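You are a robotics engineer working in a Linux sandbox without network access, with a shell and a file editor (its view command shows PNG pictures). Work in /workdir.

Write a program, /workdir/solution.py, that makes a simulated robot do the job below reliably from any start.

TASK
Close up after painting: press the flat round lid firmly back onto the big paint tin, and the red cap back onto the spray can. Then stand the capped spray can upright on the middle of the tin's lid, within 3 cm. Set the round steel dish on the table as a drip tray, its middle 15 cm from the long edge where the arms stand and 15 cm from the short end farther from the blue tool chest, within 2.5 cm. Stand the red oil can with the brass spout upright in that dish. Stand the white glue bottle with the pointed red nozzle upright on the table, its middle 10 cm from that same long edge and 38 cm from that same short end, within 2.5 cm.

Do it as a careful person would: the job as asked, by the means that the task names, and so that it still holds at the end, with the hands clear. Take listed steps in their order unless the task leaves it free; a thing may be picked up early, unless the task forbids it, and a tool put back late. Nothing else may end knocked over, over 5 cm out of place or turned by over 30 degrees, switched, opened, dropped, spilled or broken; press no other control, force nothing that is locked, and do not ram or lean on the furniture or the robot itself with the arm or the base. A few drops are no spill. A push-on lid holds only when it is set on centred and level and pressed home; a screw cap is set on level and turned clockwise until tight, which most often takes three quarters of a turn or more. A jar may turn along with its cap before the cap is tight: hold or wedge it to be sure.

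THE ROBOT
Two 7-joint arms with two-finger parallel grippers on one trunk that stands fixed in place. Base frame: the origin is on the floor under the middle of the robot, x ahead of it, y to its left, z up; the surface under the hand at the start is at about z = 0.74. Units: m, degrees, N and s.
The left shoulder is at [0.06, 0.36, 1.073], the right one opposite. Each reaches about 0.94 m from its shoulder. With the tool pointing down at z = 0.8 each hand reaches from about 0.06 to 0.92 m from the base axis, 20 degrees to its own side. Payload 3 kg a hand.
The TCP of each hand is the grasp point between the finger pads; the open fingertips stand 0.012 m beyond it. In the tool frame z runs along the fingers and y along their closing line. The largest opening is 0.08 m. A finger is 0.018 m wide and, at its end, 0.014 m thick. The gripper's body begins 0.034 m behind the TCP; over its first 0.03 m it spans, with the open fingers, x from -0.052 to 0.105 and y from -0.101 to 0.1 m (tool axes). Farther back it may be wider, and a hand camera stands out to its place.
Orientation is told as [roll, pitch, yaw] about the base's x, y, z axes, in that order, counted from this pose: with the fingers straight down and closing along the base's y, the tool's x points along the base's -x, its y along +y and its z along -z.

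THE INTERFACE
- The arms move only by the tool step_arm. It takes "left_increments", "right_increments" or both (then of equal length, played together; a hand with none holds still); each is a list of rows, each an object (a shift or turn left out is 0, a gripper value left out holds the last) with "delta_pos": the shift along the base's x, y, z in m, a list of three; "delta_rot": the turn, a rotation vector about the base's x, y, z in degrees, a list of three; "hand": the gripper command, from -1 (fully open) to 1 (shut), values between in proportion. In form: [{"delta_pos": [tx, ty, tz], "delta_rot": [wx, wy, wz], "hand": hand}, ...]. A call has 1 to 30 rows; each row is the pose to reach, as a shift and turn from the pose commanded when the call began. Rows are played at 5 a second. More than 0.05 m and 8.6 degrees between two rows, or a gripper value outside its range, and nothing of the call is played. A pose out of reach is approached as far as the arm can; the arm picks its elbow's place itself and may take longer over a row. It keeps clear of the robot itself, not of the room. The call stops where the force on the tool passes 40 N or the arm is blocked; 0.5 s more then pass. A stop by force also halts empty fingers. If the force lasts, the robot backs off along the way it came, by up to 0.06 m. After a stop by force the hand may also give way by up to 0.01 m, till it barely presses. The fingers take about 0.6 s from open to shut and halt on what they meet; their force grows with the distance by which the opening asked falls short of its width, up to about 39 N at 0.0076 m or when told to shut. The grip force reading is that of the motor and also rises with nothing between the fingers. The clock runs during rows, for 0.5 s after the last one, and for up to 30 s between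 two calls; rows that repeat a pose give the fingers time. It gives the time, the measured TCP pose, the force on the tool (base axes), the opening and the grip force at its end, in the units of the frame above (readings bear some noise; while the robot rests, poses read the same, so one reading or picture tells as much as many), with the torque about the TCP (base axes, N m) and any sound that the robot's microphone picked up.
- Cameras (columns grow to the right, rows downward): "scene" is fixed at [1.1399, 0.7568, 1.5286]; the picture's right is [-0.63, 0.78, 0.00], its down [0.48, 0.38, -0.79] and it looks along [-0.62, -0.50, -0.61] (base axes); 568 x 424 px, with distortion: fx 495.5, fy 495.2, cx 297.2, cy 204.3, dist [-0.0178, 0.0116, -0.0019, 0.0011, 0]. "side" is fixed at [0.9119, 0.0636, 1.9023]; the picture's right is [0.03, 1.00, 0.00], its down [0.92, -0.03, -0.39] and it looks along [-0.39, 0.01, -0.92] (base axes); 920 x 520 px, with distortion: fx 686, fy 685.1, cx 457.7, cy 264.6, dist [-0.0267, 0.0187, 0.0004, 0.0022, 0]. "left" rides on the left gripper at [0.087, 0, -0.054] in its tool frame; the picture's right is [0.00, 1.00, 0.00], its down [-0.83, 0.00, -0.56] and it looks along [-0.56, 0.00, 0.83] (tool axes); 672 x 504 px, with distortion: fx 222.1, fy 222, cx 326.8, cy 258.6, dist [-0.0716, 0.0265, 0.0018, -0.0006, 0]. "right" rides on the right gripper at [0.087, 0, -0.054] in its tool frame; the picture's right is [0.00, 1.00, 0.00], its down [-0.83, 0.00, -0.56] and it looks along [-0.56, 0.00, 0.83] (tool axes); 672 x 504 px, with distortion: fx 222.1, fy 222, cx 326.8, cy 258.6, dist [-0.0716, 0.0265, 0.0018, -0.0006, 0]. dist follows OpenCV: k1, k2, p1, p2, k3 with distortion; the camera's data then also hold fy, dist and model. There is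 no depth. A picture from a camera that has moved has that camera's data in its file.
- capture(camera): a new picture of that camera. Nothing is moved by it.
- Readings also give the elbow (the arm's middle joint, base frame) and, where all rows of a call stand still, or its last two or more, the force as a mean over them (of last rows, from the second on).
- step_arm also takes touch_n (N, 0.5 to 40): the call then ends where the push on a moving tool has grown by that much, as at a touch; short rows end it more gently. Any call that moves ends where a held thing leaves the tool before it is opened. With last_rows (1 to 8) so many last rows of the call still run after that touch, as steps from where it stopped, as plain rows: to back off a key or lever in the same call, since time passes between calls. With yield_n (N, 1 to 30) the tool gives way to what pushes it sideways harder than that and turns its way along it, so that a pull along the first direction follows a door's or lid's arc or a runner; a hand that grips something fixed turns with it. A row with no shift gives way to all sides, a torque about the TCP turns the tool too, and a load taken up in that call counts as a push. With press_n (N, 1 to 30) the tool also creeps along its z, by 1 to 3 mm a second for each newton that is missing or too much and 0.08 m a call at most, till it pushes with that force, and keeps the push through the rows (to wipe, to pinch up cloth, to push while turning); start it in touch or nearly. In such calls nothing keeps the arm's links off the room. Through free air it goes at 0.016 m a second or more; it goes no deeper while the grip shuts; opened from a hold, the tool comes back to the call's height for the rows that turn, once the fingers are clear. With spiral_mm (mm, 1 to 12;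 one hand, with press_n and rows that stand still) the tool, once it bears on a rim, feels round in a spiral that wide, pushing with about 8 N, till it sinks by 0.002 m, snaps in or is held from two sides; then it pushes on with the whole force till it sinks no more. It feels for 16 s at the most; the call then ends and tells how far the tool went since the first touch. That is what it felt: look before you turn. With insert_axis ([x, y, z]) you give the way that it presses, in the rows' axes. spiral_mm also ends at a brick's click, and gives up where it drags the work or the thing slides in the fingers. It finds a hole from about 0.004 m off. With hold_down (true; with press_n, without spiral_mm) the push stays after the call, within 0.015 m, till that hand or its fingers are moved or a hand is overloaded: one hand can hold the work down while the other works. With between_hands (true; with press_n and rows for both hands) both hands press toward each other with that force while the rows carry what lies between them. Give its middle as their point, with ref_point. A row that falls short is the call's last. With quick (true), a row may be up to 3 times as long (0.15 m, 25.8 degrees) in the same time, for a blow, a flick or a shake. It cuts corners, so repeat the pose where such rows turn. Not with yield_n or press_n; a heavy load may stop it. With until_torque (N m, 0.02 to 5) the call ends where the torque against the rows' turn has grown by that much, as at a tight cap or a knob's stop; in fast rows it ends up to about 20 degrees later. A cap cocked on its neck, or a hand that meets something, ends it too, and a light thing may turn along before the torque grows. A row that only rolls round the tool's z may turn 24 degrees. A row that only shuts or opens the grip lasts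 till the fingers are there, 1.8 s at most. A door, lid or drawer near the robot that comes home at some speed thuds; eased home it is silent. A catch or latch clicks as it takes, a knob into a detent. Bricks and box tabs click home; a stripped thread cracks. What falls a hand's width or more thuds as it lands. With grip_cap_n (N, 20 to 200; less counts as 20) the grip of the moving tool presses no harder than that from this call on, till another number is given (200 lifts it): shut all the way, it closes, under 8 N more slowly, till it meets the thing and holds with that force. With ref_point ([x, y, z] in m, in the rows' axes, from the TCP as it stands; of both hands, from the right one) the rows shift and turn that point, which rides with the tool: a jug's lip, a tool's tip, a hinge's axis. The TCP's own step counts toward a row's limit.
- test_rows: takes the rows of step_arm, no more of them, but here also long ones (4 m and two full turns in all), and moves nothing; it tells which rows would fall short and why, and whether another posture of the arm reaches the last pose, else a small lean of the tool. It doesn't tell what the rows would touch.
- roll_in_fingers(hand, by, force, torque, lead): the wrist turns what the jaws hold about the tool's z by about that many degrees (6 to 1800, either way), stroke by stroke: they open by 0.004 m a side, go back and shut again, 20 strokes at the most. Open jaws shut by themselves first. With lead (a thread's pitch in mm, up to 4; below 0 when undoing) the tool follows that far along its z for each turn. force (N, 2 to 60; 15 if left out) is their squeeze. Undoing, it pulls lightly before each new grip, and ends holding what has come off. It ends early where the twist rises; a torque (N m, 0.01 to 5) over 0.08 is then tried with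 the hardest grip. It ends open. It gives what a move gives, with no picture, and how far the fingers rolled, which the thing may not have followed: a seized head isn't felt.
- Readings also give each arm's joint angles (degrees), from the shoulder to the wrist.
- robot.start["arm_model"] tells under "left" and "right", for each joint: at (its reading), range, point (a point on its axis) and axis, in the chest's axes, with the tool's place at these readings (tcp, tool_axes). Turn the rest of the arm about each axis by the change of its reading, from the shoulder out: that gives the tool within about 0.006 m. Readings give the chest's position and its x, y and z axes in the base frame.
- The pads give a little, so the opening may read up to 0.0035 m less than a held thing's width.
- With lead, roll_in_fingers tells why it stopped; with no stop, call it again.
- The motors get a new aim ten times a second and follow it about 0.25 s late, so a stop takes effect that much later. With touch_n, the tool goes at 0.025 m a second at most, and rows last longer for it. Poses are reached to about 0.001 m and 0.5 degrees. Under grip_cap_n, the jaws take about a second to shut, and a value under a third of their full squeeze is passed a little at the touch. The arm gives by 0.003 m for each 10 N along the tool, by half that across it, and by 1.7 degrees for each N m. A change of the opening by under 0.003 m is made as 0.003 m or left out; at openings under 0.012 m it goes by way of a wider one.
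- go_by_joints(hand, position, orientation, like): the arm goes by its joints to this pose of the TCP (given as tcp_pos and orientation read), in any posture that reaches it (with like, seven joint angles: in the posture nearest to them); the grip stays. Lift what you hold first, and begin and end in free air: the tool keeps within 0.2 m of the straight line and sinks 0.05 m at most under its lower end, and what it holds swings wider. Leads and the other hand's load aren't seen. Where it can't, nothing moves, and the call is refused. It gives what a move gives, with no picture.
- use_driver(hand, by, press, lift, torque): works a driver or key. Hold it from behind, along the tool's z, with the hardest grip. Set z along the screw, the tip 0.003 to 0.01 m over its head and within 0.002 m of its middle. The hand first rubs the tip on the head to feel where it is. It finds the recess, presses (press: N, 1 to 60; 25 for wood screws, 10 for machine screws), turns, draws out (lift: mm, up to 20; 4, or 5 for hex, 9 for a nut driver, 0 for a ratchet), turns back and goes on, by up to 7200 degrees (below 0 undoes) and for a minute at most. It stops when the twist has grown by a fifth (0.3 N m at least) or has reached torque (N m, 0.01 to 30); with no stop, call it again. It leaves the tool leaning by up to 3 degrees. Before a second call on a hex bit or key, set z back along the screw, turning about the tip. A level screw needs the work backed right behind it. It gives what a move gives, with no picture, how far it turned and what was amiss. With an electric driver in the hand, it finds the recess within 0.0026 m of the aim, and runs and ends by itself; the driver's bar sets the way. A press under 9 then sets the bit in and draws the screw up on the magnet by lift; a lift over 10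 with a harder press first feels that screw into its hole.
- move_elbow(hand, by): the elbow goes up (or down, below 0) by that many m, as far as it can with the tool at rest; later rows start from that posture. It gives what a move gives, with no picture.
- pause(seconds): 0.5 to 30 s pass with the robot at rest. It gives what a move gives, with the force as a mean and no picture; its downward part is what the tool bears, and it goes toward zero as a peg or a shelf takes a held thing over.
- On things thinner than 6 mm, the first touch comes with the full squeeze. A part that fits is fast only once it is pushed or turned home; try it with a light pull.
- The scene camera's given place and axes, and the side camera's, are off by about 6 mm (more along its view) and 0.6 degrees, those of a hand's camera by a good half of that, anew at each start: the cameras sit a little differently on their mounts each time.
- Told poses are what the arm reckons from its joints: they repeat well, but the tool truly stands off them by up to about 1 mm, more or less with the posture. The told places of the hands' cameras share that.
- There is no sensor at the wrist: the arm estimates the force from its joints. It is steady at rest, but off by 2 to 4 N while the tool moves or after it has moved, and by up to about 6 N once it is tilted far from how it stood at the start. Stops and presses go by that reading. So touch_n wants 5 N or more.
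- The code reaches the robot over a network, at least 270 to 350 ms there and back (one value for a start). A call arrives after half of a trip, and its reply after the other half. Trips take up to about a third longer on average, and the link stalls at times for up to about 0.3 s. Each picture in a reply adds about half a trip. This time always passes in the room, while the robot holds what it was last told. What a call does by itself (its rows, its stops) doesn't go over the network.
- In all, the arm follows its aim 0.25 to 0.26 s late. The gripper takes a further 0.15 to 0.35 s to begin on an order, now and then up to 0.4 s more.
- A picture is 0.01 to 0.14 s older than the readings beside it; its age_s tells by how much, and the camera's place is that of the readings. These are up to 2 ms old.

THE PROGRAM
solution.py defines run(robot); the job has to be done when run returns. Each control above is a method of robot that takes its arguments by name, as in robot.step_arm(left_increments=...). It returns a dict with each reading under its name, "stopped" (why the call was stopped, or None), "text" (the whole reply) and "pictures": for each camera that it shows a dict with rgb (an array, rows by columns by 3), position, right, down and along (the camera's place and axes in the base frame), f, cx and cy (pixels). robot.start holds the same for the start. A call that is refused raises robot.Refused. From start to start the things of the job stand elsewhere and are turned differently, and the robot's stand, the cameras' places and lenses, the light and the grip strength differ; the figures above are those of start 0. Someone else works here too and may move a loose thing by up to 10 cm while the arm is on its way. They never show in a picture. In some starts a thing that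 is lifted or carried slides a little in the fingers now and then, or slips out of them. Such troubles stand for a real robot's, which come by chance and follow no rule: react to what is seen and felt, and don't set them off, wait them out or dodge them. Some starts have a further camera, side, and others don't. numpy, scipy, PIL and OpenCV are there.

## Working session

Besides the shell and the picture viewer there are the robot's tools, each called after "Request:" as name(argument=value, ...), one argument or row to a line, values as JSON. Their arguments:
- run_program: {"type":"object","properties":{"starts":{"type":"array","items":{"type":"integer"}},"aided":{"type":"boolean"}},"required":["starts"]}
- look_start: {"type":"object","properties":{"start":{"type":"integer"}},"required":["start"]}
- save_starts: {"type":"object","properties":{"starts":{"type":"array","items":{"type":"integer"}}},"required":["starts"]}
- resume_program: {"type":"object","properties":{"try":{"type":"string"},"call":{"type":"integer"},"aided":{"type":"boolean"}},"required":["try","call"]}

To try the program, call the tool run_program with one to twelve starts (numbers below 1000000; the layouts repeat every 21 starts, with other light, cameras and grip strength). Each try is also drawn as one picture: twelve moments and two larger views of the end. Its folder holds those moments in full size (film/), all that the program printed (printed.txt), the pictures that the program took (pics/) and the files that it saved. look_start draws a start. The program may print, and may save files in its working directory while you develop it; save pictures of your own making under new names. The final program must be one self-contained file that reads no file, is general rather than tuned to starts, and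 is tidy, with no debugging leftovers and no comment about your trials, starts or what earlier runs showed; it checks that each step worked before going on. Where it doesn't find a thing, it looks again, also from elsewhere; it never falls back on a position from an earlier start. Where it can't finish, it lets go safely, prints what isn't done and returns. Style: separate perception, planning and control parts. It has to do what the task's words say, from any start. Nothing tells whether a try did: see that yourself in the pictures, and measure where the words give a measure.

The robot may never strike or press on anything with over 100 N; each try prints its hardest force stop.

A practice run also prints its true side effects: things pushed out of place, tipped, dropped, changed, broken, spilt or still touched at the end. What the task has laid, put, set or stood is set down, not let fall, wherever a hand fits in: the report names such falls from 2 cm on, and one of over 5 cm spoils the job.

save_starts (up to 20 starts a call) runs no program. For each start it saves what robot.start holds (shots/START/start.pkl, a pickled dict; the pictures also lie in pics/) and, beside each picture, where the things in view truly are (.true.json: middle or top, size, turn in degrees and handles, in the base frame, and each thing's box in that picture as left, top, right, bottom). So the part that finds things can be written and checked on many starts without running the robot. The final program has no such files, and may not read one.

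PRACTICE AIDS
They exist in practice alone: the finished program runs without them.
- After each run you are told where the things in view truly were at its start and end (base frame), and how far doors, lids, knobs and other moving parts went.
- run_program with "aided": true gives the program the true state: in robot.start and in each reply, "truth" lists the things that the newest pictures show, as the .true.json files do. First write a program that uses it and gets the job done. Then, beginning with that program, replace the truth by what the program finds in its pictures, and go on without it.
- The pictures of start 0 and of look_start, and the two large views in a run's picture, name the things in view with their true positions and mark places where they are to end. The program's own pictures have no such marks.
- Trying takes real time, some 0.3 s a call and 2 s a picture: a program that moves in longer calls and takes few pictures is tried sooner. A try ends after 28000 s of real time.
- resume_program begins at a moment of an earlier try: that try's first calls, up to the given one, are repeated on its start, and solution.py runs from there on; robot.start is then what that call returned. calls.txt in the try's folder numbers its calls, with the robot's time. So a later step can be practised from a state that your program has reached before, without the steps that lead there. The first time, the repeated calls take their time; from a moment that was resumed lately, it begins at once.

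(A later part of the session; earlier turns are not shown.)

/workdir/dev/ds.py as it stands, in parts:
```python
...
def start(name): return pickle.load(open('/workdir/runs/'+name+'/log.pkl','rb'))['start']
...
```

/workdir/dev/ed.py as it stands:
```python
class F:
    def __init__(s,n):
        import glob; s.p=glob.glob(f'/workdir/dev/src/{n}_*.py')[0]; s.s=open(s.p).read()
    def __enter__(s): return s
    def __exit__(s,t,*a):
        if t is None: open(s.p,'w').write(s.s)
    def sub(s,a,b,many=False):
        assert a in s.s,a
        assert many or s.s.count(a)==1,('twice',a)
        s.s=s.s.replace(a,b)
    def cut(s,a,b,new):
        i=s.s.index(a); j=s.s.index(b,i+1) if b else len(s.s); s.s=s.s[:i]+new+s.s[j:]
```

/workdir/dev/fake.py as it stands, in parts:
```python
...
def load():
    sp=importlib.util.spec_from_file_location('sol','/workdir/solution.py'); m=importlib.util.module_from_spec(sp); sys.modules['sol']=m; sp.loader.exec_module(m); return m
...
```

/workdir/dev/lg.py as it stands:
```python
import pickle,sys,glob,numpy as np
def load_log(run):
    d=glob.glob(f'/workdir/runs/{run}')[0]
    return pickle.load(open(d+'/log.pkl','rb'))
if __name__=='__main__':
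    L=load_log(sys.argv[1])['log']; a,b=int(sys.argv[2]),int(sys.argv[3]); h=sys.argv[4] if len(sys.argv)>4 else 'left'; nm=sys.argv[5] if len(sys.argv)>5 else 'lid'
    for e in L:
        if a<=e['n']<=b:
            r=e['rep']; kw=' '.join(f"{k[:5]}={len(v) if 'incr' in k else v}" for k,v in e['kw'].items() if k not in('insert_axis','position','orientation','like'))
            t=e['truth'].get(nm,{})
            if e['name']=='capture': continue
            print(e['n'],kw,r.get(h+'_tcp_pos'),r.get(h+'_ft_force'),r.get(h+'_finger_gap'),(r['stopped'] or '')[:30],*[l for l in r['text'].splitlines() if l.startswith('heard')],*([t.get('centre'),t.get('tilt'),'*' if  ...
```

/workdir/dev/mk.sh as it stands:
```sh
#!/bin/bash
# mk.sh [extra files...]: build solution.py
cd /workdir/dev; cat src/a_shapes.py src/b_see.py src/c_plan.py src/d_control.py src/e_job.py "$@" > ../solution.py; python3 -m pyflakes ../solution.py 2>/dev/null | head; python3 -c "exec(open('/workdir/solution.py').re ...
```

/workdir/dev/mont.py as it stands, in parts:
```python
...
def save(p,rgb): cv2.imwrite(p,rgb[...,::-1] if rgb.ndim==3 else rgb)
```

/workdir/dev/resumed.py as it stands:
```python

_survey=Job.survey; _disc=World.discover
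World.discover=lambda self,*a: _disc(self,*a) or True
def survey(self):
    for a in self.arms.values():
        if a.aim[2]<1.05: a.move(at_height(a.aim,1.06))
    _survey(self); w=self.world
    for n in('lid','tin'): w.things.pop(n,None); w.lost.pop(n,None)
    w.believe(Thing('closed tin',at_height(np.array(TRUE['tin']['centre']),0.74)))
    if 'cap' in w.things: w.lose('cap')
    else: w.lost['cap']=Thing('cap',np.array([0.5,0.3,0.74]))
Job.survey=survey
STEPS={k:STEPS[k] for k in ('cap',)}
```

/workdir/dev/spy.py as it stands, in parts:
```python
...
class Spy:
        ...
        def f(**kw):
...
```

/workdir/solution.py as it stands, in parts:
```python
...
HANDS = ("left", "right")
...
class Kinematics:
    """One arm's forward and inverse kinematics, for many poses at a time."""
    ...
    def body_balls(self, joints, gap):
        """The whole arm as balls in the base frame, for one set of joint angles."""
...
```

View /tmp/v.png

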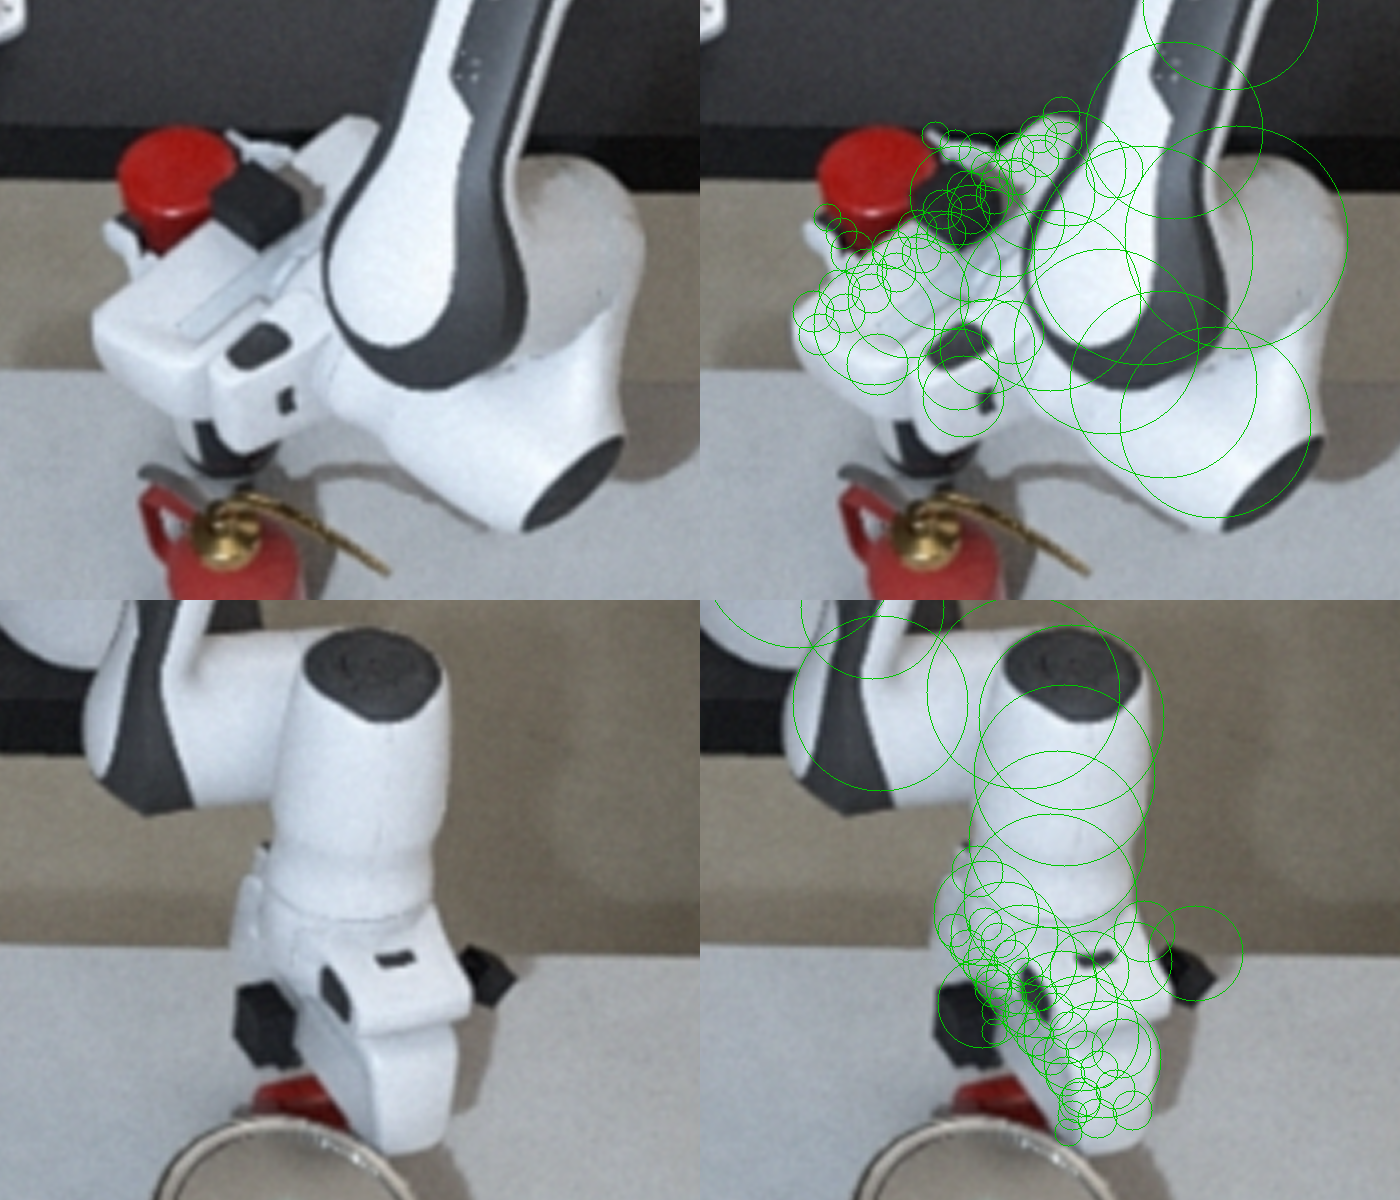

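```bash
cd /workdir/dev; python3 - <<'E'
from ed import F
with F('c') as f:
    f.sub("(x, 0.068, -0.128, 0.021) for x in (-0.012, 0.012)","(x, 0.072, -0.126, 0.022) for x in (-0.014, 0.014)")
E
./mk.sh; cat > /tmp/ov2.py <<'E'
import sys,json,pickle; sys.path.insert(0,'/workdir/dev')
exec(open('/workdir/solution.py').read())
from PIL import Image
S=pickle.load(open('/workdir/shots/0/start.pkl','rb'))
out=[]
for hand in HANDS:
    K=Kinematics(S,hand); p=S['pictures']['scene']
    im=cv2.resize(p['rgb'],None,fx=4,fy=4,interpolation=cv2.INTER_CUBIC); im=cv2.copyMakeBorder(im,400,400,400,400,0); raw=im.copy()
    B=K.body_balls(np.radians(S[hand+'_joint angles']),0.08)
    def pr(P):
        d=P-np.array(p['position']); z=d@np.array(p['along'])
        return (4*(p['cx']+p['f']*(d@np.array(p['right']))/z)+401.5, 4*(p['cy']+p['f']*(d@np.array(p['down']))/z)+401.5, z)
    for i,b in enumerate(B):
        u,v,z=pr(b[:3]); cv2.circle(im,(int(u),int(v)),int(4*p['f']*b[3]/z),(255,0,0) if i in(34,35) else (0,200,0),1)
    u,v,_=pr(B[36,:3]); u,v=int(u),int(v)
    out.append(np.hstack([raw[v-250:v+250,u-300:u+300],im[v-250:v+250,u-300:u+300]]))
Image.fromarray(np.vstack(out)).save('/tmp/v.png')
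E
python3 /tmp/ov2.py
```

```text
1989 ../solution.py
```

View /tmp/v.png

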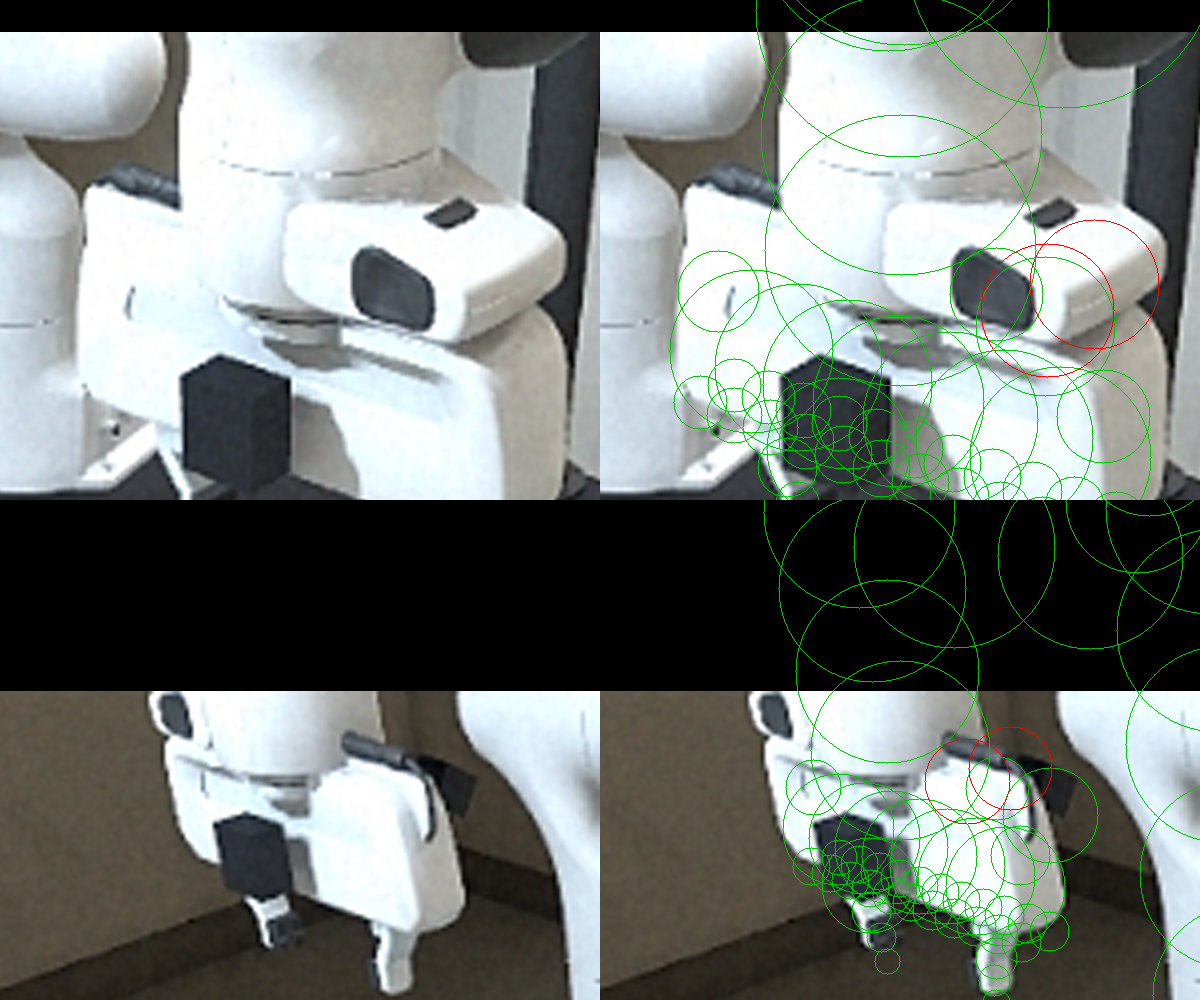

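```bash
cd /workdir/dev; python3 - <<'E'
from ed import F
with F('c') as f:
    f.sub("(x, 0.072, -0.126, 0.022) for x in (-0.014, 0.014)","(x, y, -0.13, 0.022) for x in (-0.014, 0.014) for y in (-0.072, 0.072)")
E
./mk.sh spy.py resumed.py
```

```text
2071 ../solution.py
```

Request:
resume_program(
  try="049_start126",
  call=135,
  aided=true,
)

```text
start 126: the program ran to its end; ended at 422 s after 44 calls; force stops 0; side effects: none; picture: runs/052_start126/film.png
truly, at the start (base frame, m): paint tin middle [0.678, 0.395, 0.818], turned -28.0 degrees; spray can middle [0.437, -0.067, 0.829], turned 138.0 degrees; lid middle [0.49, 0.34, 0.742], turned -90.0 degrees; steel parts dish middle [0.587, -0.3, 0.761], turned -78.0 degrees; table front strip top [0.51, 0.17, 0.74], turned -90.0 degrees; oil can middle [0.584, -0.021, 0.833], turned -123.0 degrees; parts dish top [0.587, -0.3, 0.754], turned -78.0 degrees; glue bottle middle [0.699, 0.244, 0.827], turned -103.0 degrees; lid middle [0.5, 0.18, 0.766], turned -90.0 degrees; red test probe middle [0.741, -0.138, 0.773], turned 155.0 degrees; wall switch toggle middle [0.723, -0.114, 0.756], turned to -26.0 degrees (shut -26.0, open 26.0); wall switch middle [0.737, -0.121, 0.756], turned -98.0 degrees; red test lead middle [0.77, -0.137, 0.765]; black test lead middle [0.764, -0.133, 0.747]; red lead plug middle [0.756, -0.172, 0.744], turned 146.0 degrees
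truly, at the end (base frame, m): paint tin middle [0.678, 0.395, 0.818], turned -28.0 degrees; spray can middle [0.437, -0.067, 0.829], turned 138.0 degrees; lid middle [0.678, 0.395, 0.899], turned -117.0 degrees; steel parts dish middle [0.587, -0.3, 0.761], turned -78.0 degrees; table front strip top [0.51, 0.17, 0.74], turned -90.0 degrees; oil can middle [0.584, -0.021, 0.833], turned -123.0 degrees; parts dish top [0.587, -0.3, 0.754], turned -78.0 degrees; glue bottle middle [0.699, 0.244, 0.827], turned -103.0 degrees
truly, parts that move: wall switch toggle turns from -26 (shut) to 26 (open) degrees: -26 at the start, -26 to -26 on the way, -26 at the end; multimeter dial turns from -60 (shut) to 60 (open) degrees: -60 at the start, -60 to -60 on the way, -60 at the end
```

```bash
cd /workdir/dev; cat ../runs/052_start126/printed.txt; tail -22 ../runs/052_start126/say.txt | cut -c1-200; python3 lg.py 052_start126 20 70 left cap
```

```text
[19 331.9] find_lost_things dish True [0.69, 1.43, 1.11, 0.92] [ 0.5865 -0.3021  0.74  ] tilt 0
[21 331.9] find_lost_things cap True [0.0, 1.31, 1.32, 0.9, 1.67, 1.66, 1.44, 0.23, 0.1, 0.25, 0.27, 0.16, 0.17, 0.28, 0.26, 0.2] [0.5328 0.4767 0.7706] tilt 90
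[24 368.5] cap_can/bring/pick SIGHT {'cap': (1.62, 1.31)}
[24 368.5] cap_can/bring/pick cap True [1.65, 1.17, 0.43, 0.32] [0.5339 0.4791 0.7715] tilt 90 d [1.1 2.4 0.9]
[27 371.6] cap_can/bring/pick SIGHT {'cap': (1.6, 1.17)}
[27 371.6] cap_can/bring/pick cap True [1.61, 0.89, 0.71, 0.35] [0.5338 0.4794 0.7717] tilt 90 d [-0.2  0.3  0.2]
[34 398.8] cap_can/bring cap True [1.35, 1.34, 1.03] [ 0.4376 -0.0677  0.9567] tilt 1 d [ 0.8  0.9 -1. ]
[34 398.8] cap_can/bring SIGHT {'can': (0.75, 0.69)}
[34 398.8] cap_can/bring can False [0.85, -0.67, 0.64, 0.53] [ 0.4366 -0.0679  0.74  ] tilt 0 d [0. 0. 0.]
[37 407.8]     step_arm cap_can ['heard: snap']
[44 420.7] inspect SIGHT {'oil': (1.43, 1.65), 'glue': (1.34, 1.04), 'closed tin': (2.15, 1.82), 'dish': (1.19, 2.41), 'capped can': (1.74, 2.61)}
[44 420.7] inspect closed tin True [2.15, 2.15, 2.15, 2.15] [0.6792 0.3946 0.74  ] tilt 0 d [ 1.2 -0.4 -0. ]
[44 420.7] inspect dish True [1.2, 1.2, 1.2, 0.8] [ 0.5866 -0.3025  0.74  ] tilt 0 d [ 0.  -0.3  0. ]
[44 420.7] inspect glue True [1.35, 1.34, 0.49, 0.13] [0.6993 0.2443 0.74  ] tilt 0 d [ 0.1  0.9 -0. ]
[44 420.7] inspect capped can True [1.77, 1.77, 1.77, 0.8] [ 0.4382 -0.0678  0.74  ] tilt 0 d [ 1.6  0.1 -0. ]
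[44 420.7] inspect oil True [1.44, 1.44, 1.2, 1.44] [ 0.5685 -0.0457  0.74  ] tilt 0 d [ 0.  -0.3  0. ]
[44 420.7] end
22 left_=14 [0.5417, 0.4475, 0.8542] [0.4, 0.8, 0.3] 0.0801  [0.539, 0.453, 0.773] 90 *
25 left_=5 [0.5409, 0.4491, 0.8145] [0.0, 0.6, 0.4] 0.0801  [0.539, 0.453, 0.773] 90 *
28 left_=9 touch=6.0 [0.5404, 0.449, 0.7751] [-0.7, -1.4, 1.1] 0.0801  [0.539, 0.453, 0.772] 90 *
29 left_=1 [0.5404, 0.4494, 0.775] [-1.8, 0.1, 1.4] 0.0642  [0.539, 0.454, 0.773] 90 *
30 left_=30 [0.5422, 0.3863, 0.9951] [-0.5, -0.5, -0.3] 0.0642  [0.542, 0.39, 0.991] 69 *
31 left_=30 [0.5465, 0.217, 0.9947] [-3.1, -0.1, -2.2] 0.0642  [0.546, 0.216, 0.989] 12 *
32 left_=30 [0.4377, -0.0649, 0.988] [-2.4, -0.1, -1.7] 0.0642  [0.437, -0.067, 0.983] 0 *
35 left_=2 [0.4369, -0.0663, 0.9885] [-1.9, 0.1, -2.0] 0.0642  [0.436, -0.068, 0.983] 1 *
36 left_=29 touch=6.0 [0.4374, -0.0664, 0.9198] [-3.0, 2.6, 0.0] 0.0642 stopped in row 26 (left hand): [0.437, -0.068, 0.914] 1 *
37 left_=8 press=22 [0.4378, -0.0663, 0.9183] [-4.6, 4.9, 22.4] 0.0642  heard: snap [0.437, -0.068, 0.913] 0 *
38 left_=1 [0.4377, -0.0662, 0.9182] [-2.8, 1.0, -1.2] 0.0801  [0.437, -0.067, 0.913] 0 *
39 left_=6 [0.437, -0.0663, 0.9899] [-2.4, 1.6, -1.6] 0.0801  [0.437, -0.067, 0.913] 0 *
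40 left_=2 [0.4379, -0.0665, 0.9985] [-0.8, 0.4, -2.1] 0.0801  [0.437, -0.067, 0.913] 0 *
41 left_=23 [0.4301, 0.7606, 1.1401] [0.8, 1.1, 2.1] 0.0801  [0.437, -0.067, 0.913] 0 
```

```bash
cd /workdir/dev; ./mk.sh spy.py
```

```text
2058 ../solution.py
```

Request:
run_program(
  starts=[130,131,132,133,134,135,136,137,138,139,140,141],
)

```text
start 130: the program ran to its end; ended at 612 s after 305 calls; force stops 0; side effects: none; picture: runs/053_start130/film.png
truly, at the start (base frame, m): paint tin middle [0.801, 0.343, 0.818], turned -16.0 degrees; spray can middle [0.489, 0.106, 0.829], turned -125.0 degrees; lid middle [0.54, 0.39, 0.742], turned -90.0 degrees; steel parts dish middle [0.516, -0.108, 0.761], turned 22.0 degrees; table front strip top [0.56, 0.22, 0.74], turned -90.0 degrees; oil can middle [0.66, 0.07, 0.833], turned 0.0 degrees; parts dish top [0.516, -0.108, 0.754], turned 22.0 degrees; glue bottle middle [0.769, 0.167, 0.827], turned -134.0 degrees; lid middle [0.55, 0.23, 0.766], turned -90.0 degrees; red test probe middle [0.791, -0.088, 0.773], turned 155.0 degrees; wall switch middle [0.787, -0.071, 0.756], turned -98.0 degrees; red test lead middle [0.82, -0.087, 0.765]; red lead plug middle [0.806, -0.122, 0.744], turned 146.0 degrees; black test lead middle [0.814, -0.083, 0.747]; spare lead with a bare end middle [0.856, -0.069, 0.767]
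truly, at the end (base frame, m): paint tin middle [0.801, 0.343, 0.818], turned -16.0 degrees; spray can middle [0.803, 0.344, 0.99], turned -124.0 degrees; lid middle [0.801, 0.343, 0.899], turned -128.0 degrees; steel parts dish middle [0.584, -0.208, 0.761], turned 17.0 degrees; table front strip top [0.56, 0.22, 0.74], turned -90.0 degrees; oil can middle [0.555, -0.215, 0.847], turned 15.0 degrees; parts dish top [0.584, -0.208, 0.754], turned 17.0 degrees; glue bottle middle [0.533, 0.023, 0.827], turned -133.0 degrees
truly, parts that move: wall switch toggle turns from -26 (shut) to 26 (open) degrees: -26 at the start, -26 to -26 on the way, -26 at the end; multimeter dial turns from -60 (shut) to 60 (open) degrees: -60 at the start, -60 to -60 on the way, -60 at the end
110 Trouble: the cap left the left hand
222 Trouble: the glue left the right hand
239 Trouble: the glue left the right hand
256 Trouble: the glue left the right hand
273 Trouble: the glue left the right hand

start 131: the program ran to its end; ended at 421 s after 204 calls; force stops 0; side effects: none; picture: runs/053_start131/film.png
truly, at the start (base frame, m): paint tin middle [0.807, 0.334, 0.818], turned -74.0 degrees; spray can middle [0.43, -0.092, 0.829], turned 71.0 degrees; lid middle [0.49, 0.34, 0.742], turned -90.0 degrees; steel parts dish middle [0.605, -0.338, 0.761], turned -110.0 degrees; table front strip top [0.51, 0.17, 0.74], turned -90.0 degrees; oil can middle [0.595, -0.036, 0.833], turned -92.0 degrees; parts dish top [0.605, -0.338, 0.754], turned -110.0 degrees; glue bottle middle [0.689, 0.009, 0.827], turned 134.0 degrees; lid middle [0.5, 0.18, 0.766], turned -90.0 degrees; red test probe middle [0.741, -0.137, 0.773], turned 155.0 degrees;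 red lead plug middle [0.756, -0.172, 0.744], turned 146.0 degrees; red test lead middle [0.77, -0.136, 0.765]; wall switch toggle middle [0.723, -0.114, 0.756], turned to -26.0 degrees (shut -26.0, open 26.0); wall switch middle [0.737, -0.121, 0.756], turned -98.0 degrees; paint scraper middle [0.877, -0.348, 0.75], turned -1.0 degrees; black test lead middle [0.764, -0.133, 0.747]
truly, at the end (base frame, m): paint tin middle [0.807, 0.334, 0.818], turned -74.0 degrees; spray can middle [0.807, 0.332, 0.99], turned 70.0 degrees; lid middle [0.807, 0.334, 0.899], turned -126.0 degrees; steel parts dish middle [0.532, -0.257, 0.761], turned -106.0 degrees; table front strip top [0.51, 0.17, 0.74], turned -90.0 degrees; oil can middle [0.556, -0.244, 0.847], turned -152.0 degrees; parts dish top [0.532, -0.257, 0.754], turned -106.0 degrees; glue bottle middle [0.483, -0.026, 0.827], turned 164.0 degrees
truly, parts that move: wall switch toggle turns from -26 (shut) to 26 (open) degrees: -26 at the start, -26 to -26 on the way, -26 at the end; multimeter dial turns from -60 (shut) to 60 (open) degrees: -60 at the start, -60 to -60 on the way, -60 at the end

start 132: the program ran to its end; ended at 417 s after 204 calls; force stops 0; side effects: none; picture: runs/053_start132/film.png
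truly, at the start (base frame, m): paint tin middle [0.735, 0.397, 0.818], turned 69.0 degrees; spray can middle [0.459, 0.072, 0.829], turned -123.0 degrees; lid middle [0.49, 0.34, 0.742], turned -90.0 degrees; steel parts dish middle [0.568, -0.32, 0.761], turned -47.0 degrees; table front strip top [0.51, 0.17, 0.74], turned -90.0 degrees; oil can middle [0.483, -0.057, 0.833], turned 166.0 degrees; parts dish top [0.568, -0.32, 0.754], turned -47.0 degrees; glue bottle middle [0.893, 0.276, 0.827], turned 129.0 degrees; lid middle [0.5, 0.18, 0.766], turned -90.0 degrees; red test probe middle [0.741, -0.137, 0.773], turned 155.0 degrees
truly, at the end (base frame, m): paint tin middle [0.735, 0.397, 0.818], turned 69.0 degrees; spray can middle [0.739, 0.404, 0.99], turned -118.0 degrees; lid middle [0.735, 0.397, 0.899], turned -116.0 degrees; steel parts dish middle [0.531, -0.257, 0.761], turned -51.0 degrees; table front strip top [0.51, 0.17, 0.74], turned -90.0 degrees; oil can middle [0.559, -0.264, 0.847], turned 165.0 degrees; parts dish top [0.531, -0.257, 0.754], turned -51.0 degrees; glue bottle middle [0.482, -0.028, 0.827], turned 55.0 degrees
truly, parts that move: multimeter dial turns from -60 (shut) to 60 (open) degrees: -60 at the start, -60 to -60 on the way, -60 at the end; wall switch toggle turns from -26 (shut) to 26 (open) degrees: -26 at the start, -26 to -26 on the way, -26 at the end; chrome tape hook slides from 0 (shut) to 950 (open) mm: -0 at the start, -0 to -0 on the way, -0 at the end; socket case lid turns from 0 (shut) to 165 (open) degrees: -0 at the start, -0 to -0 on the way, -0 at the end

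start 133: the program ran to its end; ended at 485 s after 235 calls; force stops 0; side effects: none; picture: runs/053_start133/film.png
truly, at the start (base frame, m): paint tin middle [0.898, 0.3, 0.818], turned 152.0 degrees; spray can middle [0.63, -0.138, 0.829], turned -55.0 degrees; lid middle [0.59, 0.34, 0.742], turned -90.0 degrees; steel parts dish middle [0.572, -0.331, 0.761], turned 12.0 degrees; table front strip top [0.61, 0.17, 0.74], turned -90.0 degrees; oil can middle [0.71, 0.02, 0.833], turned 0.0 degrees; parts dish top [0.572, -0.331, 0.754], turned 12.0 degrees; glue bottle middle [0.772, 0.15, 0.827], turned -8.0 degrees
truly, at the end (base frame, m): paint tin middle [0.898, 0.3, 0.818], turned 152.0 degrees; spray can middle [0.895, 0.302, 0.99], turned -39.0 degrees; lid middle [0.898, 0.3, 0.899], turned -117.0 degrees; steel parts dish middle [0.634, -0.256, 0.761], turned 15.0 degrees; table front strip top [0.61, 0.17, 0.74], turned -90.0 degrees; oil can middle [0.605, -0.257, 0.847], turned 0.0 degrees; parts dish top [0.634, -0.256, 0.754], turned 15.0 degrees; glue bottle middle [0.582, -0.029, 0.827], turned -7.0 degrees
truly, parts that move: wall switch toggle turns from -26 (shut) to 26 (open) degrees: -26 at the start, -26 to -26 on the way, -26 at the end; multimeter dial turns from -60 (shut) to 60 (open) degrees: -60 at the start, -60 to -60 on the way, -60 at the end
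200 Trouble: the glue left the left hand

start 134: the program ran to its end; ended at 402 s after 200 calls; force stops 0; side effects: none; picture: runs/053_start134/film.png
truly, at the start (base frame, m): paint tin middle [0.811, 0.374, 0.818], turned -59.0 degrees; spray can middle [0.564, 0.124, 0.829], turned 169.0 degrees; lid middle [0.54, 0.39, 0.742], turned -90.0 degrees; steel parts dish middle [0.717, -0.289, 0.761], turned -175.0 degrees; table front strip top [0.56, 0.22, 0.74], turned -90.0 degrees; oil can middle [0.535, 0.005, 0.833], turned -164.0 degrees; parts dish top [0.717, -0.289, 0.754], turned -175.0 degrees; glue bottle middle [0.763, 0.17, 0.827], turned -21.0 degrees; lid middle [0.55, 0.23, 0.766], turned -90.0 degrees; red test probe middle [0.791, -0.088, 0.773], turned 155.0 degrees; wall switch middle [0.787, -0.071, 0.756], turned -98.0 degrees; red test lead middle [0.82, -0.087, 0.765]; red lead plug middle [0.806, -0.122, 0.744], turned 146.0 degrees; black test lead middle [0.814, -0.083, 0.747]; spare lead with a bare end middle [0.856, -0.069, 0.767]; black lead plug middle [0.87, -0.061, 0.744], turned 80.0 degrees
truly, at the end (base frame, m): paint tin middle [0.811, 0.374, 0.818], turned -59.0 degrees; spray can middle [0.813, 0.374, 0.99], turned -176.0 degrees; lid middle [0.811, 0.374, 0.899], turned -126.0 degrees; steel parts dish middle [0.583, -0.207, 0.761], turned -179.0 degrees; table front strip top [0.56, 0.22, 0.74], turned -90.0 degrees; oil can middle [0.611, -0.2, 0.847], turned -165.0 degrees; glue bottle middle [0.534, 0.021, 0.827], turned 9.0 degrees
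truly, parts that move: wall switch toggle turns from -26 (shut) to 26 (open) degrees: -26 at the start, -26 to -26 on the way, -26 at the end; multimeter dial turns from -60 (shut) to 60 (open) degrees: -60 at the start, -60 to -60 on the way, -60 at the end; chrome tape hook slides from 0 (shut) to 950 (open) mm: -0 at the start, -0 to -0 on the way, -0 at the end; large diagonal pliers handle turns from 0 (shut) to 32 (open) degrees: 0 at the start, 0 to 0 on the way, 0 at the end; chrome tape lock slides from 0 (shut) to 5 (open) mm: 0 at the start, 0 to 0 on the way, 0 at the end

start 135: the program ran to its end; ended at 456 s after 221 calls; force stops 0; side effects: none; picture: runs/053_start135/film.png
truly, at the start (base frame, m): paint tin middle [0.871, 0.317, 0.818], turned -130.0 degrees; spray can middle [0.464, -0.045, 0.829], turned 106.0 degrees; lid middle [0.54, 0.34, 0.742], turned -90.0 degrees; steel parts dish middle [0.638, -0.332, 0.761], turned -53.0 degrees; table front strip top [0.56, 0.17, 0.74], turned -90.0 degrees; oil can middle [0.574, 0.08, 0.833], turned 8.0 degrees; parts dish top [0.638, -0.332, 0.754], turned -53.0 degrees; glue bottle middle [0.757, 0.143, 0.827], turned -146.0 degrees; lid middle [0.55, 0.18, 0.766], turned -90.0 degrees
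truly, at the end (base frame, m): paint tin middle [0.871, 0.317, 0.818], turned -130.0 degrees; spray can middle [0.872, 0.318, 0.99], turned 106.0 degrees; lid middle [0.871, 0.317, 0.899], turned -115.0 degrees; steel parts dish middle [0.584, -0.256, 0.761], turned -52.0 degrees; table front strip top [0.56, 0.17, 0.74], turned -90.0 degrees; oil can middle [0.554, -0.261, 0.847], turned 8.0 degrees; parts dish top [0.584, -0.256, 0.754], turned -52.0 degrees; glue bottle middle [0.534, -0.027, 0.827], turned -145.0 degrees
truly, parts that move: wall switch toggle turns from -26 (shut) to 26 (open) degrees: -26 at the start, -26 to -26 on the way, -26 at the end; multimeter dial turns from -60 (shut) to 60 (open) degrees: -60 at the start, -60 to -60 on the way, -60 at the end; chrome tape hook slides from 0 (shut) to 950 (open) mm: -0 at the start, -0 to -0 on the way, -0 at the end

start 136: the program ran to its end; ended at 421 s after 207 calls; force stops 0; side effects: none; picture: runs/053_start136/film.png
truly, at the start (base frame, m): paint tin middle [0.781, 0.405, 0.818], turned 110.0 degrees; spray can middle [0.632, 0.156, 0.829], turned -96.0 degrees; lid middle [0.54, 0.39, 0.742], turned -90.0 degrees; steel parts dish middle [0.654, -0.252, 0.761], turned 1.0 degrees; table front strip top [0.56, 0.22, 0.74], turned -90.0 degrees; oil can middle [0.539, -0.015, 0.833], turned 35.0 degrees; parts dish top [0.654, -0.252, 0.754], turned 1.0 degrees; glue bottle middle [0.769, 0.216, 0.827], turned 78.0 degrees; lid middle [0.55, 0.23, 0.766], turned -90.0 degrees
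truly, at the end (base frame, m): paint tin middle [0.781, 0.405, 0.818], turned 110.0 degrees; spray can middle [0.783, 0.404, 0.99], turned -96.0 degrees; lid middle [0.781, 0.405, 0.899], turned -116.0 degrees; steel parts dish middle [0.583, -0.207, 0.761], turned 0.0 degrees; table front strip top [0.56, 0.22, 0.74], turned -90.0 degrees; oil can middle [0.556, -0.217, 0.847], turned 21.0 degrees; glue bottle middle [0.533, 0.023, 0.827], turned -12.0 degrees
truly, parts that move: wall switch toggle turns from -26 (shut) to 26 (open) degrees: -26 at the start, -26 to -26 on the way, -26 at the end; multimeter dial turns from -60 (shut) to 60 (open) degrees: -60 at the start, -60 to -60 on the way, -60 at the end; chrome tape hook slides from 0 (shut) to 950 (open) mm: -0 at the start, -0 to -0 on the way, -0 at the end

start 137: the program ran to its end; ended at 416 s after 209 calls; force stops 0; side effects: none; picture: runs/053_start137/film.png
truly, at the start (base frame, m): paint tin middle [0.682, 0.387, 0.818], turned 73.0 degrees; spray can middle [0.53, -0.067, 0.829], turned -172.0 degrees; lid middle [0.49, 0.34, 0.742], turned -90.0 degrees; steel parts dish middle [0.468, -0.319, 0.761], turned 61.0 degrees; table front strip top [0.51, 0.17, 0.74], turned -90.0 degrees; oil can middle [0.652, 0.091, 0.833], turned -139.0 degrees; parts dish top [0.468, -0.319, 0.754], turned 61.0 degrees; glue bottle middle [0.829, 0.237, 0.827], turned 58.0 degrees; red test probe middle [0.741, -0.137, 0.773], turned 155.0 degrees; lid middle [0.5, 0.18, 0.766], turned -90.0 degrees; red test lead middle [0.77, -0.136, 0.765]; wall switch middle [0.737, -0.121, 0.756], turned -98.0 degrees; red lead plug middle [0.756, -0.172, 0.744], turned 146.0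 degrees; black test lead middle [0.764, -0.133, 0.747]; spare lead with a bare end middle [0.806, -0.119, 0.767]; black lead plug middle [0.82, -0.111, 0.744], turned 80.0 degrees
truly, at the end (base frame, m): paint tin middle [0.682, 0.387, 0.818], turned 73.0 degrees; spray can middle [0.683, 0.388, 0.988], turned -169.0 degrees; lid middle [0.68, 0.39, 0.897], turned -116.0 degrees; steel parts dish middle [0.531, -0.255, 0.761], turned 66.0 degrees; table front strip top [0.51, 0.17, 0.74], turned -90.0 degrees; oil can middle [0.556, -0.243, 0.847], turned -154.0 degrees; parts dish top [0.531, -0.255, 0.754], turned 66.0 degrees; glue bottle middle [0.48, -0.025, 0.827], turned -17.0 degrees
truly, parts that move: multimeter dial turns from -60 (shut) to 60 (open) degrees: -60 at the start, -60 to -60 on the way, -60 at the end; chrome tape hook slides from 0 (shut) to 950 (open) mm: -0 at the start, -0 to -0 on the way, -0 at the end; wall switch toggle turns from -26 (shut) to 26 (open) degrees: -26 at the start, -26 to -26 on the way, -26 at the end

start 138: the program ran to its end; ended at 465 s after 217 calls; force stops 0; side effects: none; picture: runs/053_start138/film.png
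truly, at the start (base frame, m): paint tin middle [0.811, 0.315, 0.818], turned 37.0 degrees; spray can middle [0.464, -0.115, 0.829], turned -162.0 degrees; lid middle [0.54, 0.29, 0.742], turned -90.0 degrees; steel parts dish middle [0.51, -0.292, 0.761], turned 131.0 degrees; table front strip top [0.56, 0.12, 0.74], turned -90.0 degrees; oil can middle [0.604, -0.061, 0.833], turned -67.0 degrees; parts dish top [0.51, -0.292, 0.754], turned 131.0 degrees; glue bottle middle [0.73, 0.073, 0.827], turned -152.0 degrees; red test probe middle [0.791, -0.188, 0.773], turned 155.0 degrees; wall switch middle [0.787, -0.171, 0.756], turned -98.0 degrees; red test lead middle [0.82, -0.187, 0.765]; black test lead middle [0.814, -0.183, 0.747]; red lead plug middle [0.806, -0.222, 0.744], turned 146.0 degrees; spare lead with a bare end middle [0.856, -0.169, 0.767]; lid middle [0.55, 0.13, 0.766], turned -90.0 degrees; black lead plug middle [0.87, -0.161, 0.744], turned 80.0 degrees
truly, at the end (base frame, m): paint tin middle [0.811, 0.315, 0.818], turned 37.0 degrees; spray can middle [0.811, 0.314, 0.99], turned -132.0 degrees; lid middle [0.811, 0.315, 0.899], turned -127.0 degrees; steel parts dish middle [0.583, -0.304, 0.761], turned 129.0 degrees; table front strip top [0.56, 0.12, 0.74], turned -90.0 degrees; oil can middle [0.609, -0.293, 0.847], turned -157.0 degrees; parts dish top [0.583, -0.304, 0.754], turned 129.0 degrees; glue bottle middle [0.532, -0.074, 0.827], turned -151.0 degrees
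truly, parts that move: multimeter dial turns from -60 (shut) to 60 (open) degrees: -60 at the start, -60 to -60 on the way, -60 at the end; wall switch toggle turns from -26 (shut) to 26 (open) degrees: -26 at the start, -26 to -26 on the way, -26 at the end

start 139: the program ran to its end; ended at 408 s after 204 calls; force stops 0; side effects: none; picture: runs/053_start139/film.png
truly, at the start (base frame, m): paint tin middle [0.699, 0.396, 0.818], turned -96.0 degrees; spray can middle [0.596, 0.14, 0.829], turned 63.0 degrees; lid middle [0.49, 0.34, 0.742], turned -90.0 degrees; steel parts dish middle [0.612, -0.306, 0.761], turned 5.0 degrees; table front strip top [0.51, 0.17, 0.74], turned -90.0 degrees; oil can middle [0.468, -0.047, 0.833], turned 39.0 degrees; parts dish top [0.612, -0.306, 0.754], turned 5.0 degrees; glue bottle middle [0.8, 0.226, 0.827], turned -66.0 degrees; lid middle [0.5, 0.18, 0.766], turned -90.0 degrees
truly, at the end (base frame, m): paint tin middle [0.699, 0.396, 0.818], turned -96.0 degrees; spray can middle [0.703, 0.396, 0.99], turned 63.0 degrees; lid middle [0.699, 0.396, 0.899], turned -116.0 degrees; steel parts dish middle [0.531, -0.255, 0.761], turned 1.0 degrees; table front strip top [0.51, 0.17, 0.74], turned -90.0 degrees; oil can middle [0.505, -0.266, 0.847], turned 24.0 degrees; parts dish top [0.531, -0.255, 0.754], turned 1.0 degrees; glue bottle middle [0.48, -0.025, 0.827], turned 174.0 degrees
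truly, parts that move: multimeter dial turns from -60 (shut) to 60 (open) degrees: -60 at the start, -60 to -60 on the way, -60 at the end; chrome tape hook slides from 0 (shut) to 950 (open) mm: -0 at the start, -0 to -0 on the way, -0 at the end; wall switch toggle turns from -26 (shut) to 26 (open) degrees: -26 at the start, -26 to -26 on the way, -26 at the end; socket case lid turns from 0 (shut) to 165 (open) degrees: -0 at the start, -0 to -0 on the way, -0 at the end

start 140: the program ran to its end; ended at 407 s after 205 calls; force stops 0; side effects: none; picture: runs/053_start140/film.png
truly, at the start (base frame, m): paint tin middle [0.682, 0.358, 0.818], turned 13.0 degrees; spray can middle [0.433, 0.017, 0.829], turned -162.0 degrees; lid middle [0.49, 0.34, 0.742], turned -90.0 degrees; steel parts dish middle [0.575, -0.313, 0.761], turned 90.0 degrees; table front strip top [0.51, 0.17, 0.74], turned -90.0 degrees; oil can middle [0.562, -0.008, 0.833], turned 96.0 degrees; parts dish top [0.575, -0.313, 0.754], turned 90.0 degrees; glue bottle middle [0.718, 0.03, 0.827], turned 59.0 degrees; red test probe middle [0.741, -0.138, 0.773], turned 155.0 degrees; wall switch middle [0.737, -0.121, 0.756], turned -98.0 degrees; red test lead middle [0.77, -0.137, 0.765]; black test lead middle [0.764, -0.133, 0.747]; red lead plug middle [0.756, -0.172, 0.744], turned 146.0 degrees; spare lead with a bare end middle [0.806, -0.119, 0.767]; lid middle [0.5, 0.18, 0.766], turned -90.0 degrees; black lead plug middle [0.82, -0.111, 0.744], turned 80.0 degrees
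truly, at the end (base frame, m): paint tin middle [0.682, 0.358, 0.818], turned 13.0 degrees; spray can middle [0.683, 0.356, 0.99], turned -146.0 degrees; lid middle [0.682, 0.358, 0.899], turned -117.0 degrees; steel parts dish middle [0.532, -0.254, 0.761], turned 90.0 degrees; table front strip top [0.51, 0.17, 0.74], turned -90.0 degrees; oil can middle [0.534, -0.283, 0.847], turned 96.0 degrees; parts dish top [0.532, -0.254, 0.754], turned 90.0 degrees; glue bottle middle [0.481, -0.025, 0.827], turned 89.0 degrees
truly, parts that move: multimeter dial turns from -60 (shut) to 60 (open) degrees: -60 at the start, -60 to -60 on the way, -60 at the end; wall switch toggle turns from -26 (shut) to 26 (open) degrees: -26 at the start, -26 to -26 on the way, -26 at the end; chrome tape hook slides from 0 (shut) to 950 (open) mm: -0 at the start, -0 to -0 on the way, -0 at the end

start 141: the program ran to its end; ended at 518 s after 253 calls; force stops 0; side effects: none; picture: runs/053_start141/film.png
truly, at the start (base frame, m): paint tin middle [0.721, 0.314, 0.818], turned -20.0 degrees; spray can middle [0.368, -0.151, 0.829], turned -84.0 degrees; lid middle [0.39, 0.29, 0.742], turned -90.0 degrees; steel parts dish middle [0.527, -0.392, 0.761], turned -176.0 degrees; table front strip top [0.41, 0.12, 0.74], turned -90.0 degrees; oil can middle [0.498, -0.086, 0.833], turned 74.0 degrees; parts dish top [0.527, -0.392, 0.754], turned -176.0 degrees; glue bottle middle [0.619, 0.138, 0.827], turned 115.0 degrees; red test probe middle [0.641, -0.187, 0.773], turned 155.0 degrees; wall switch toggle middle [0.623, -0.164, 0.756], turned to -26.0 degrees (shut -26.0, open 26.0); wall switch middle [0.637, -0.171, 0.756], turned -98.0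 degrees; lid middle [0.4, 0.13, 0.766], turned -90.0 degrees; red test lead middle [0.67, -0.186, 0.765]; red lead plug middle [0.656, -0.222, 0.744], turned 146.0 degrees; black test lead middle [0.664, -0.183, 0.747]; spare lead with a bare end middle [0.706, -0.169, 0.767]
truly, at the end (base frame, m): paint tin middle [0.721, 0.314, 0.818], turned -20.0 degrees; spray can middle [0.723, 0.313, 0.99], turned -54.0 degrees; lid middle [0.721, 0.314, 0.899], turned -127.0 degrees; steel parts dish middle [0.432, -0.306, 0.761], turned -176.0 degrees; table front strip top [0.41, 0.12, 0.74], turned -90.0 degrees; oil can middle [0.424, -0.335, 0.847], turned 74.0 degrees; parts dish top [0.432, -0.306, 0.754], turned -176.0 degrees; glue bottle middle [0.382, -0.075, 0.827], turned -172.0 degrees
truly, parts that move: wall switch toggle turns from -26 (shut) to 26 (open) degrees: -26 at the start, -26 to -26 on the way, -26 at the end; multimeter dial turns from -60 (shut) to 60 (open) degrees: -60 at the start, -60 to -60 on the way, -60 at the end; chrome tape hook slides from 0 (shut) to 950 (open) mm: -0 at the start, -0 to -0 on the way, -0 at the end; large diagonal pliers handle turns from 0 (shut) to 32 (open) degrees: 0 at the start, 0 to 0 on the way, 0 at the end; chrome tape lock slides from 0 (shut) to 5 (open) mm: 0 at the start, 0 to 0 on the way, 0 at the end
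122 Trouble: the capped can left the left hand
218 Trouble: the glue left the right hand
```

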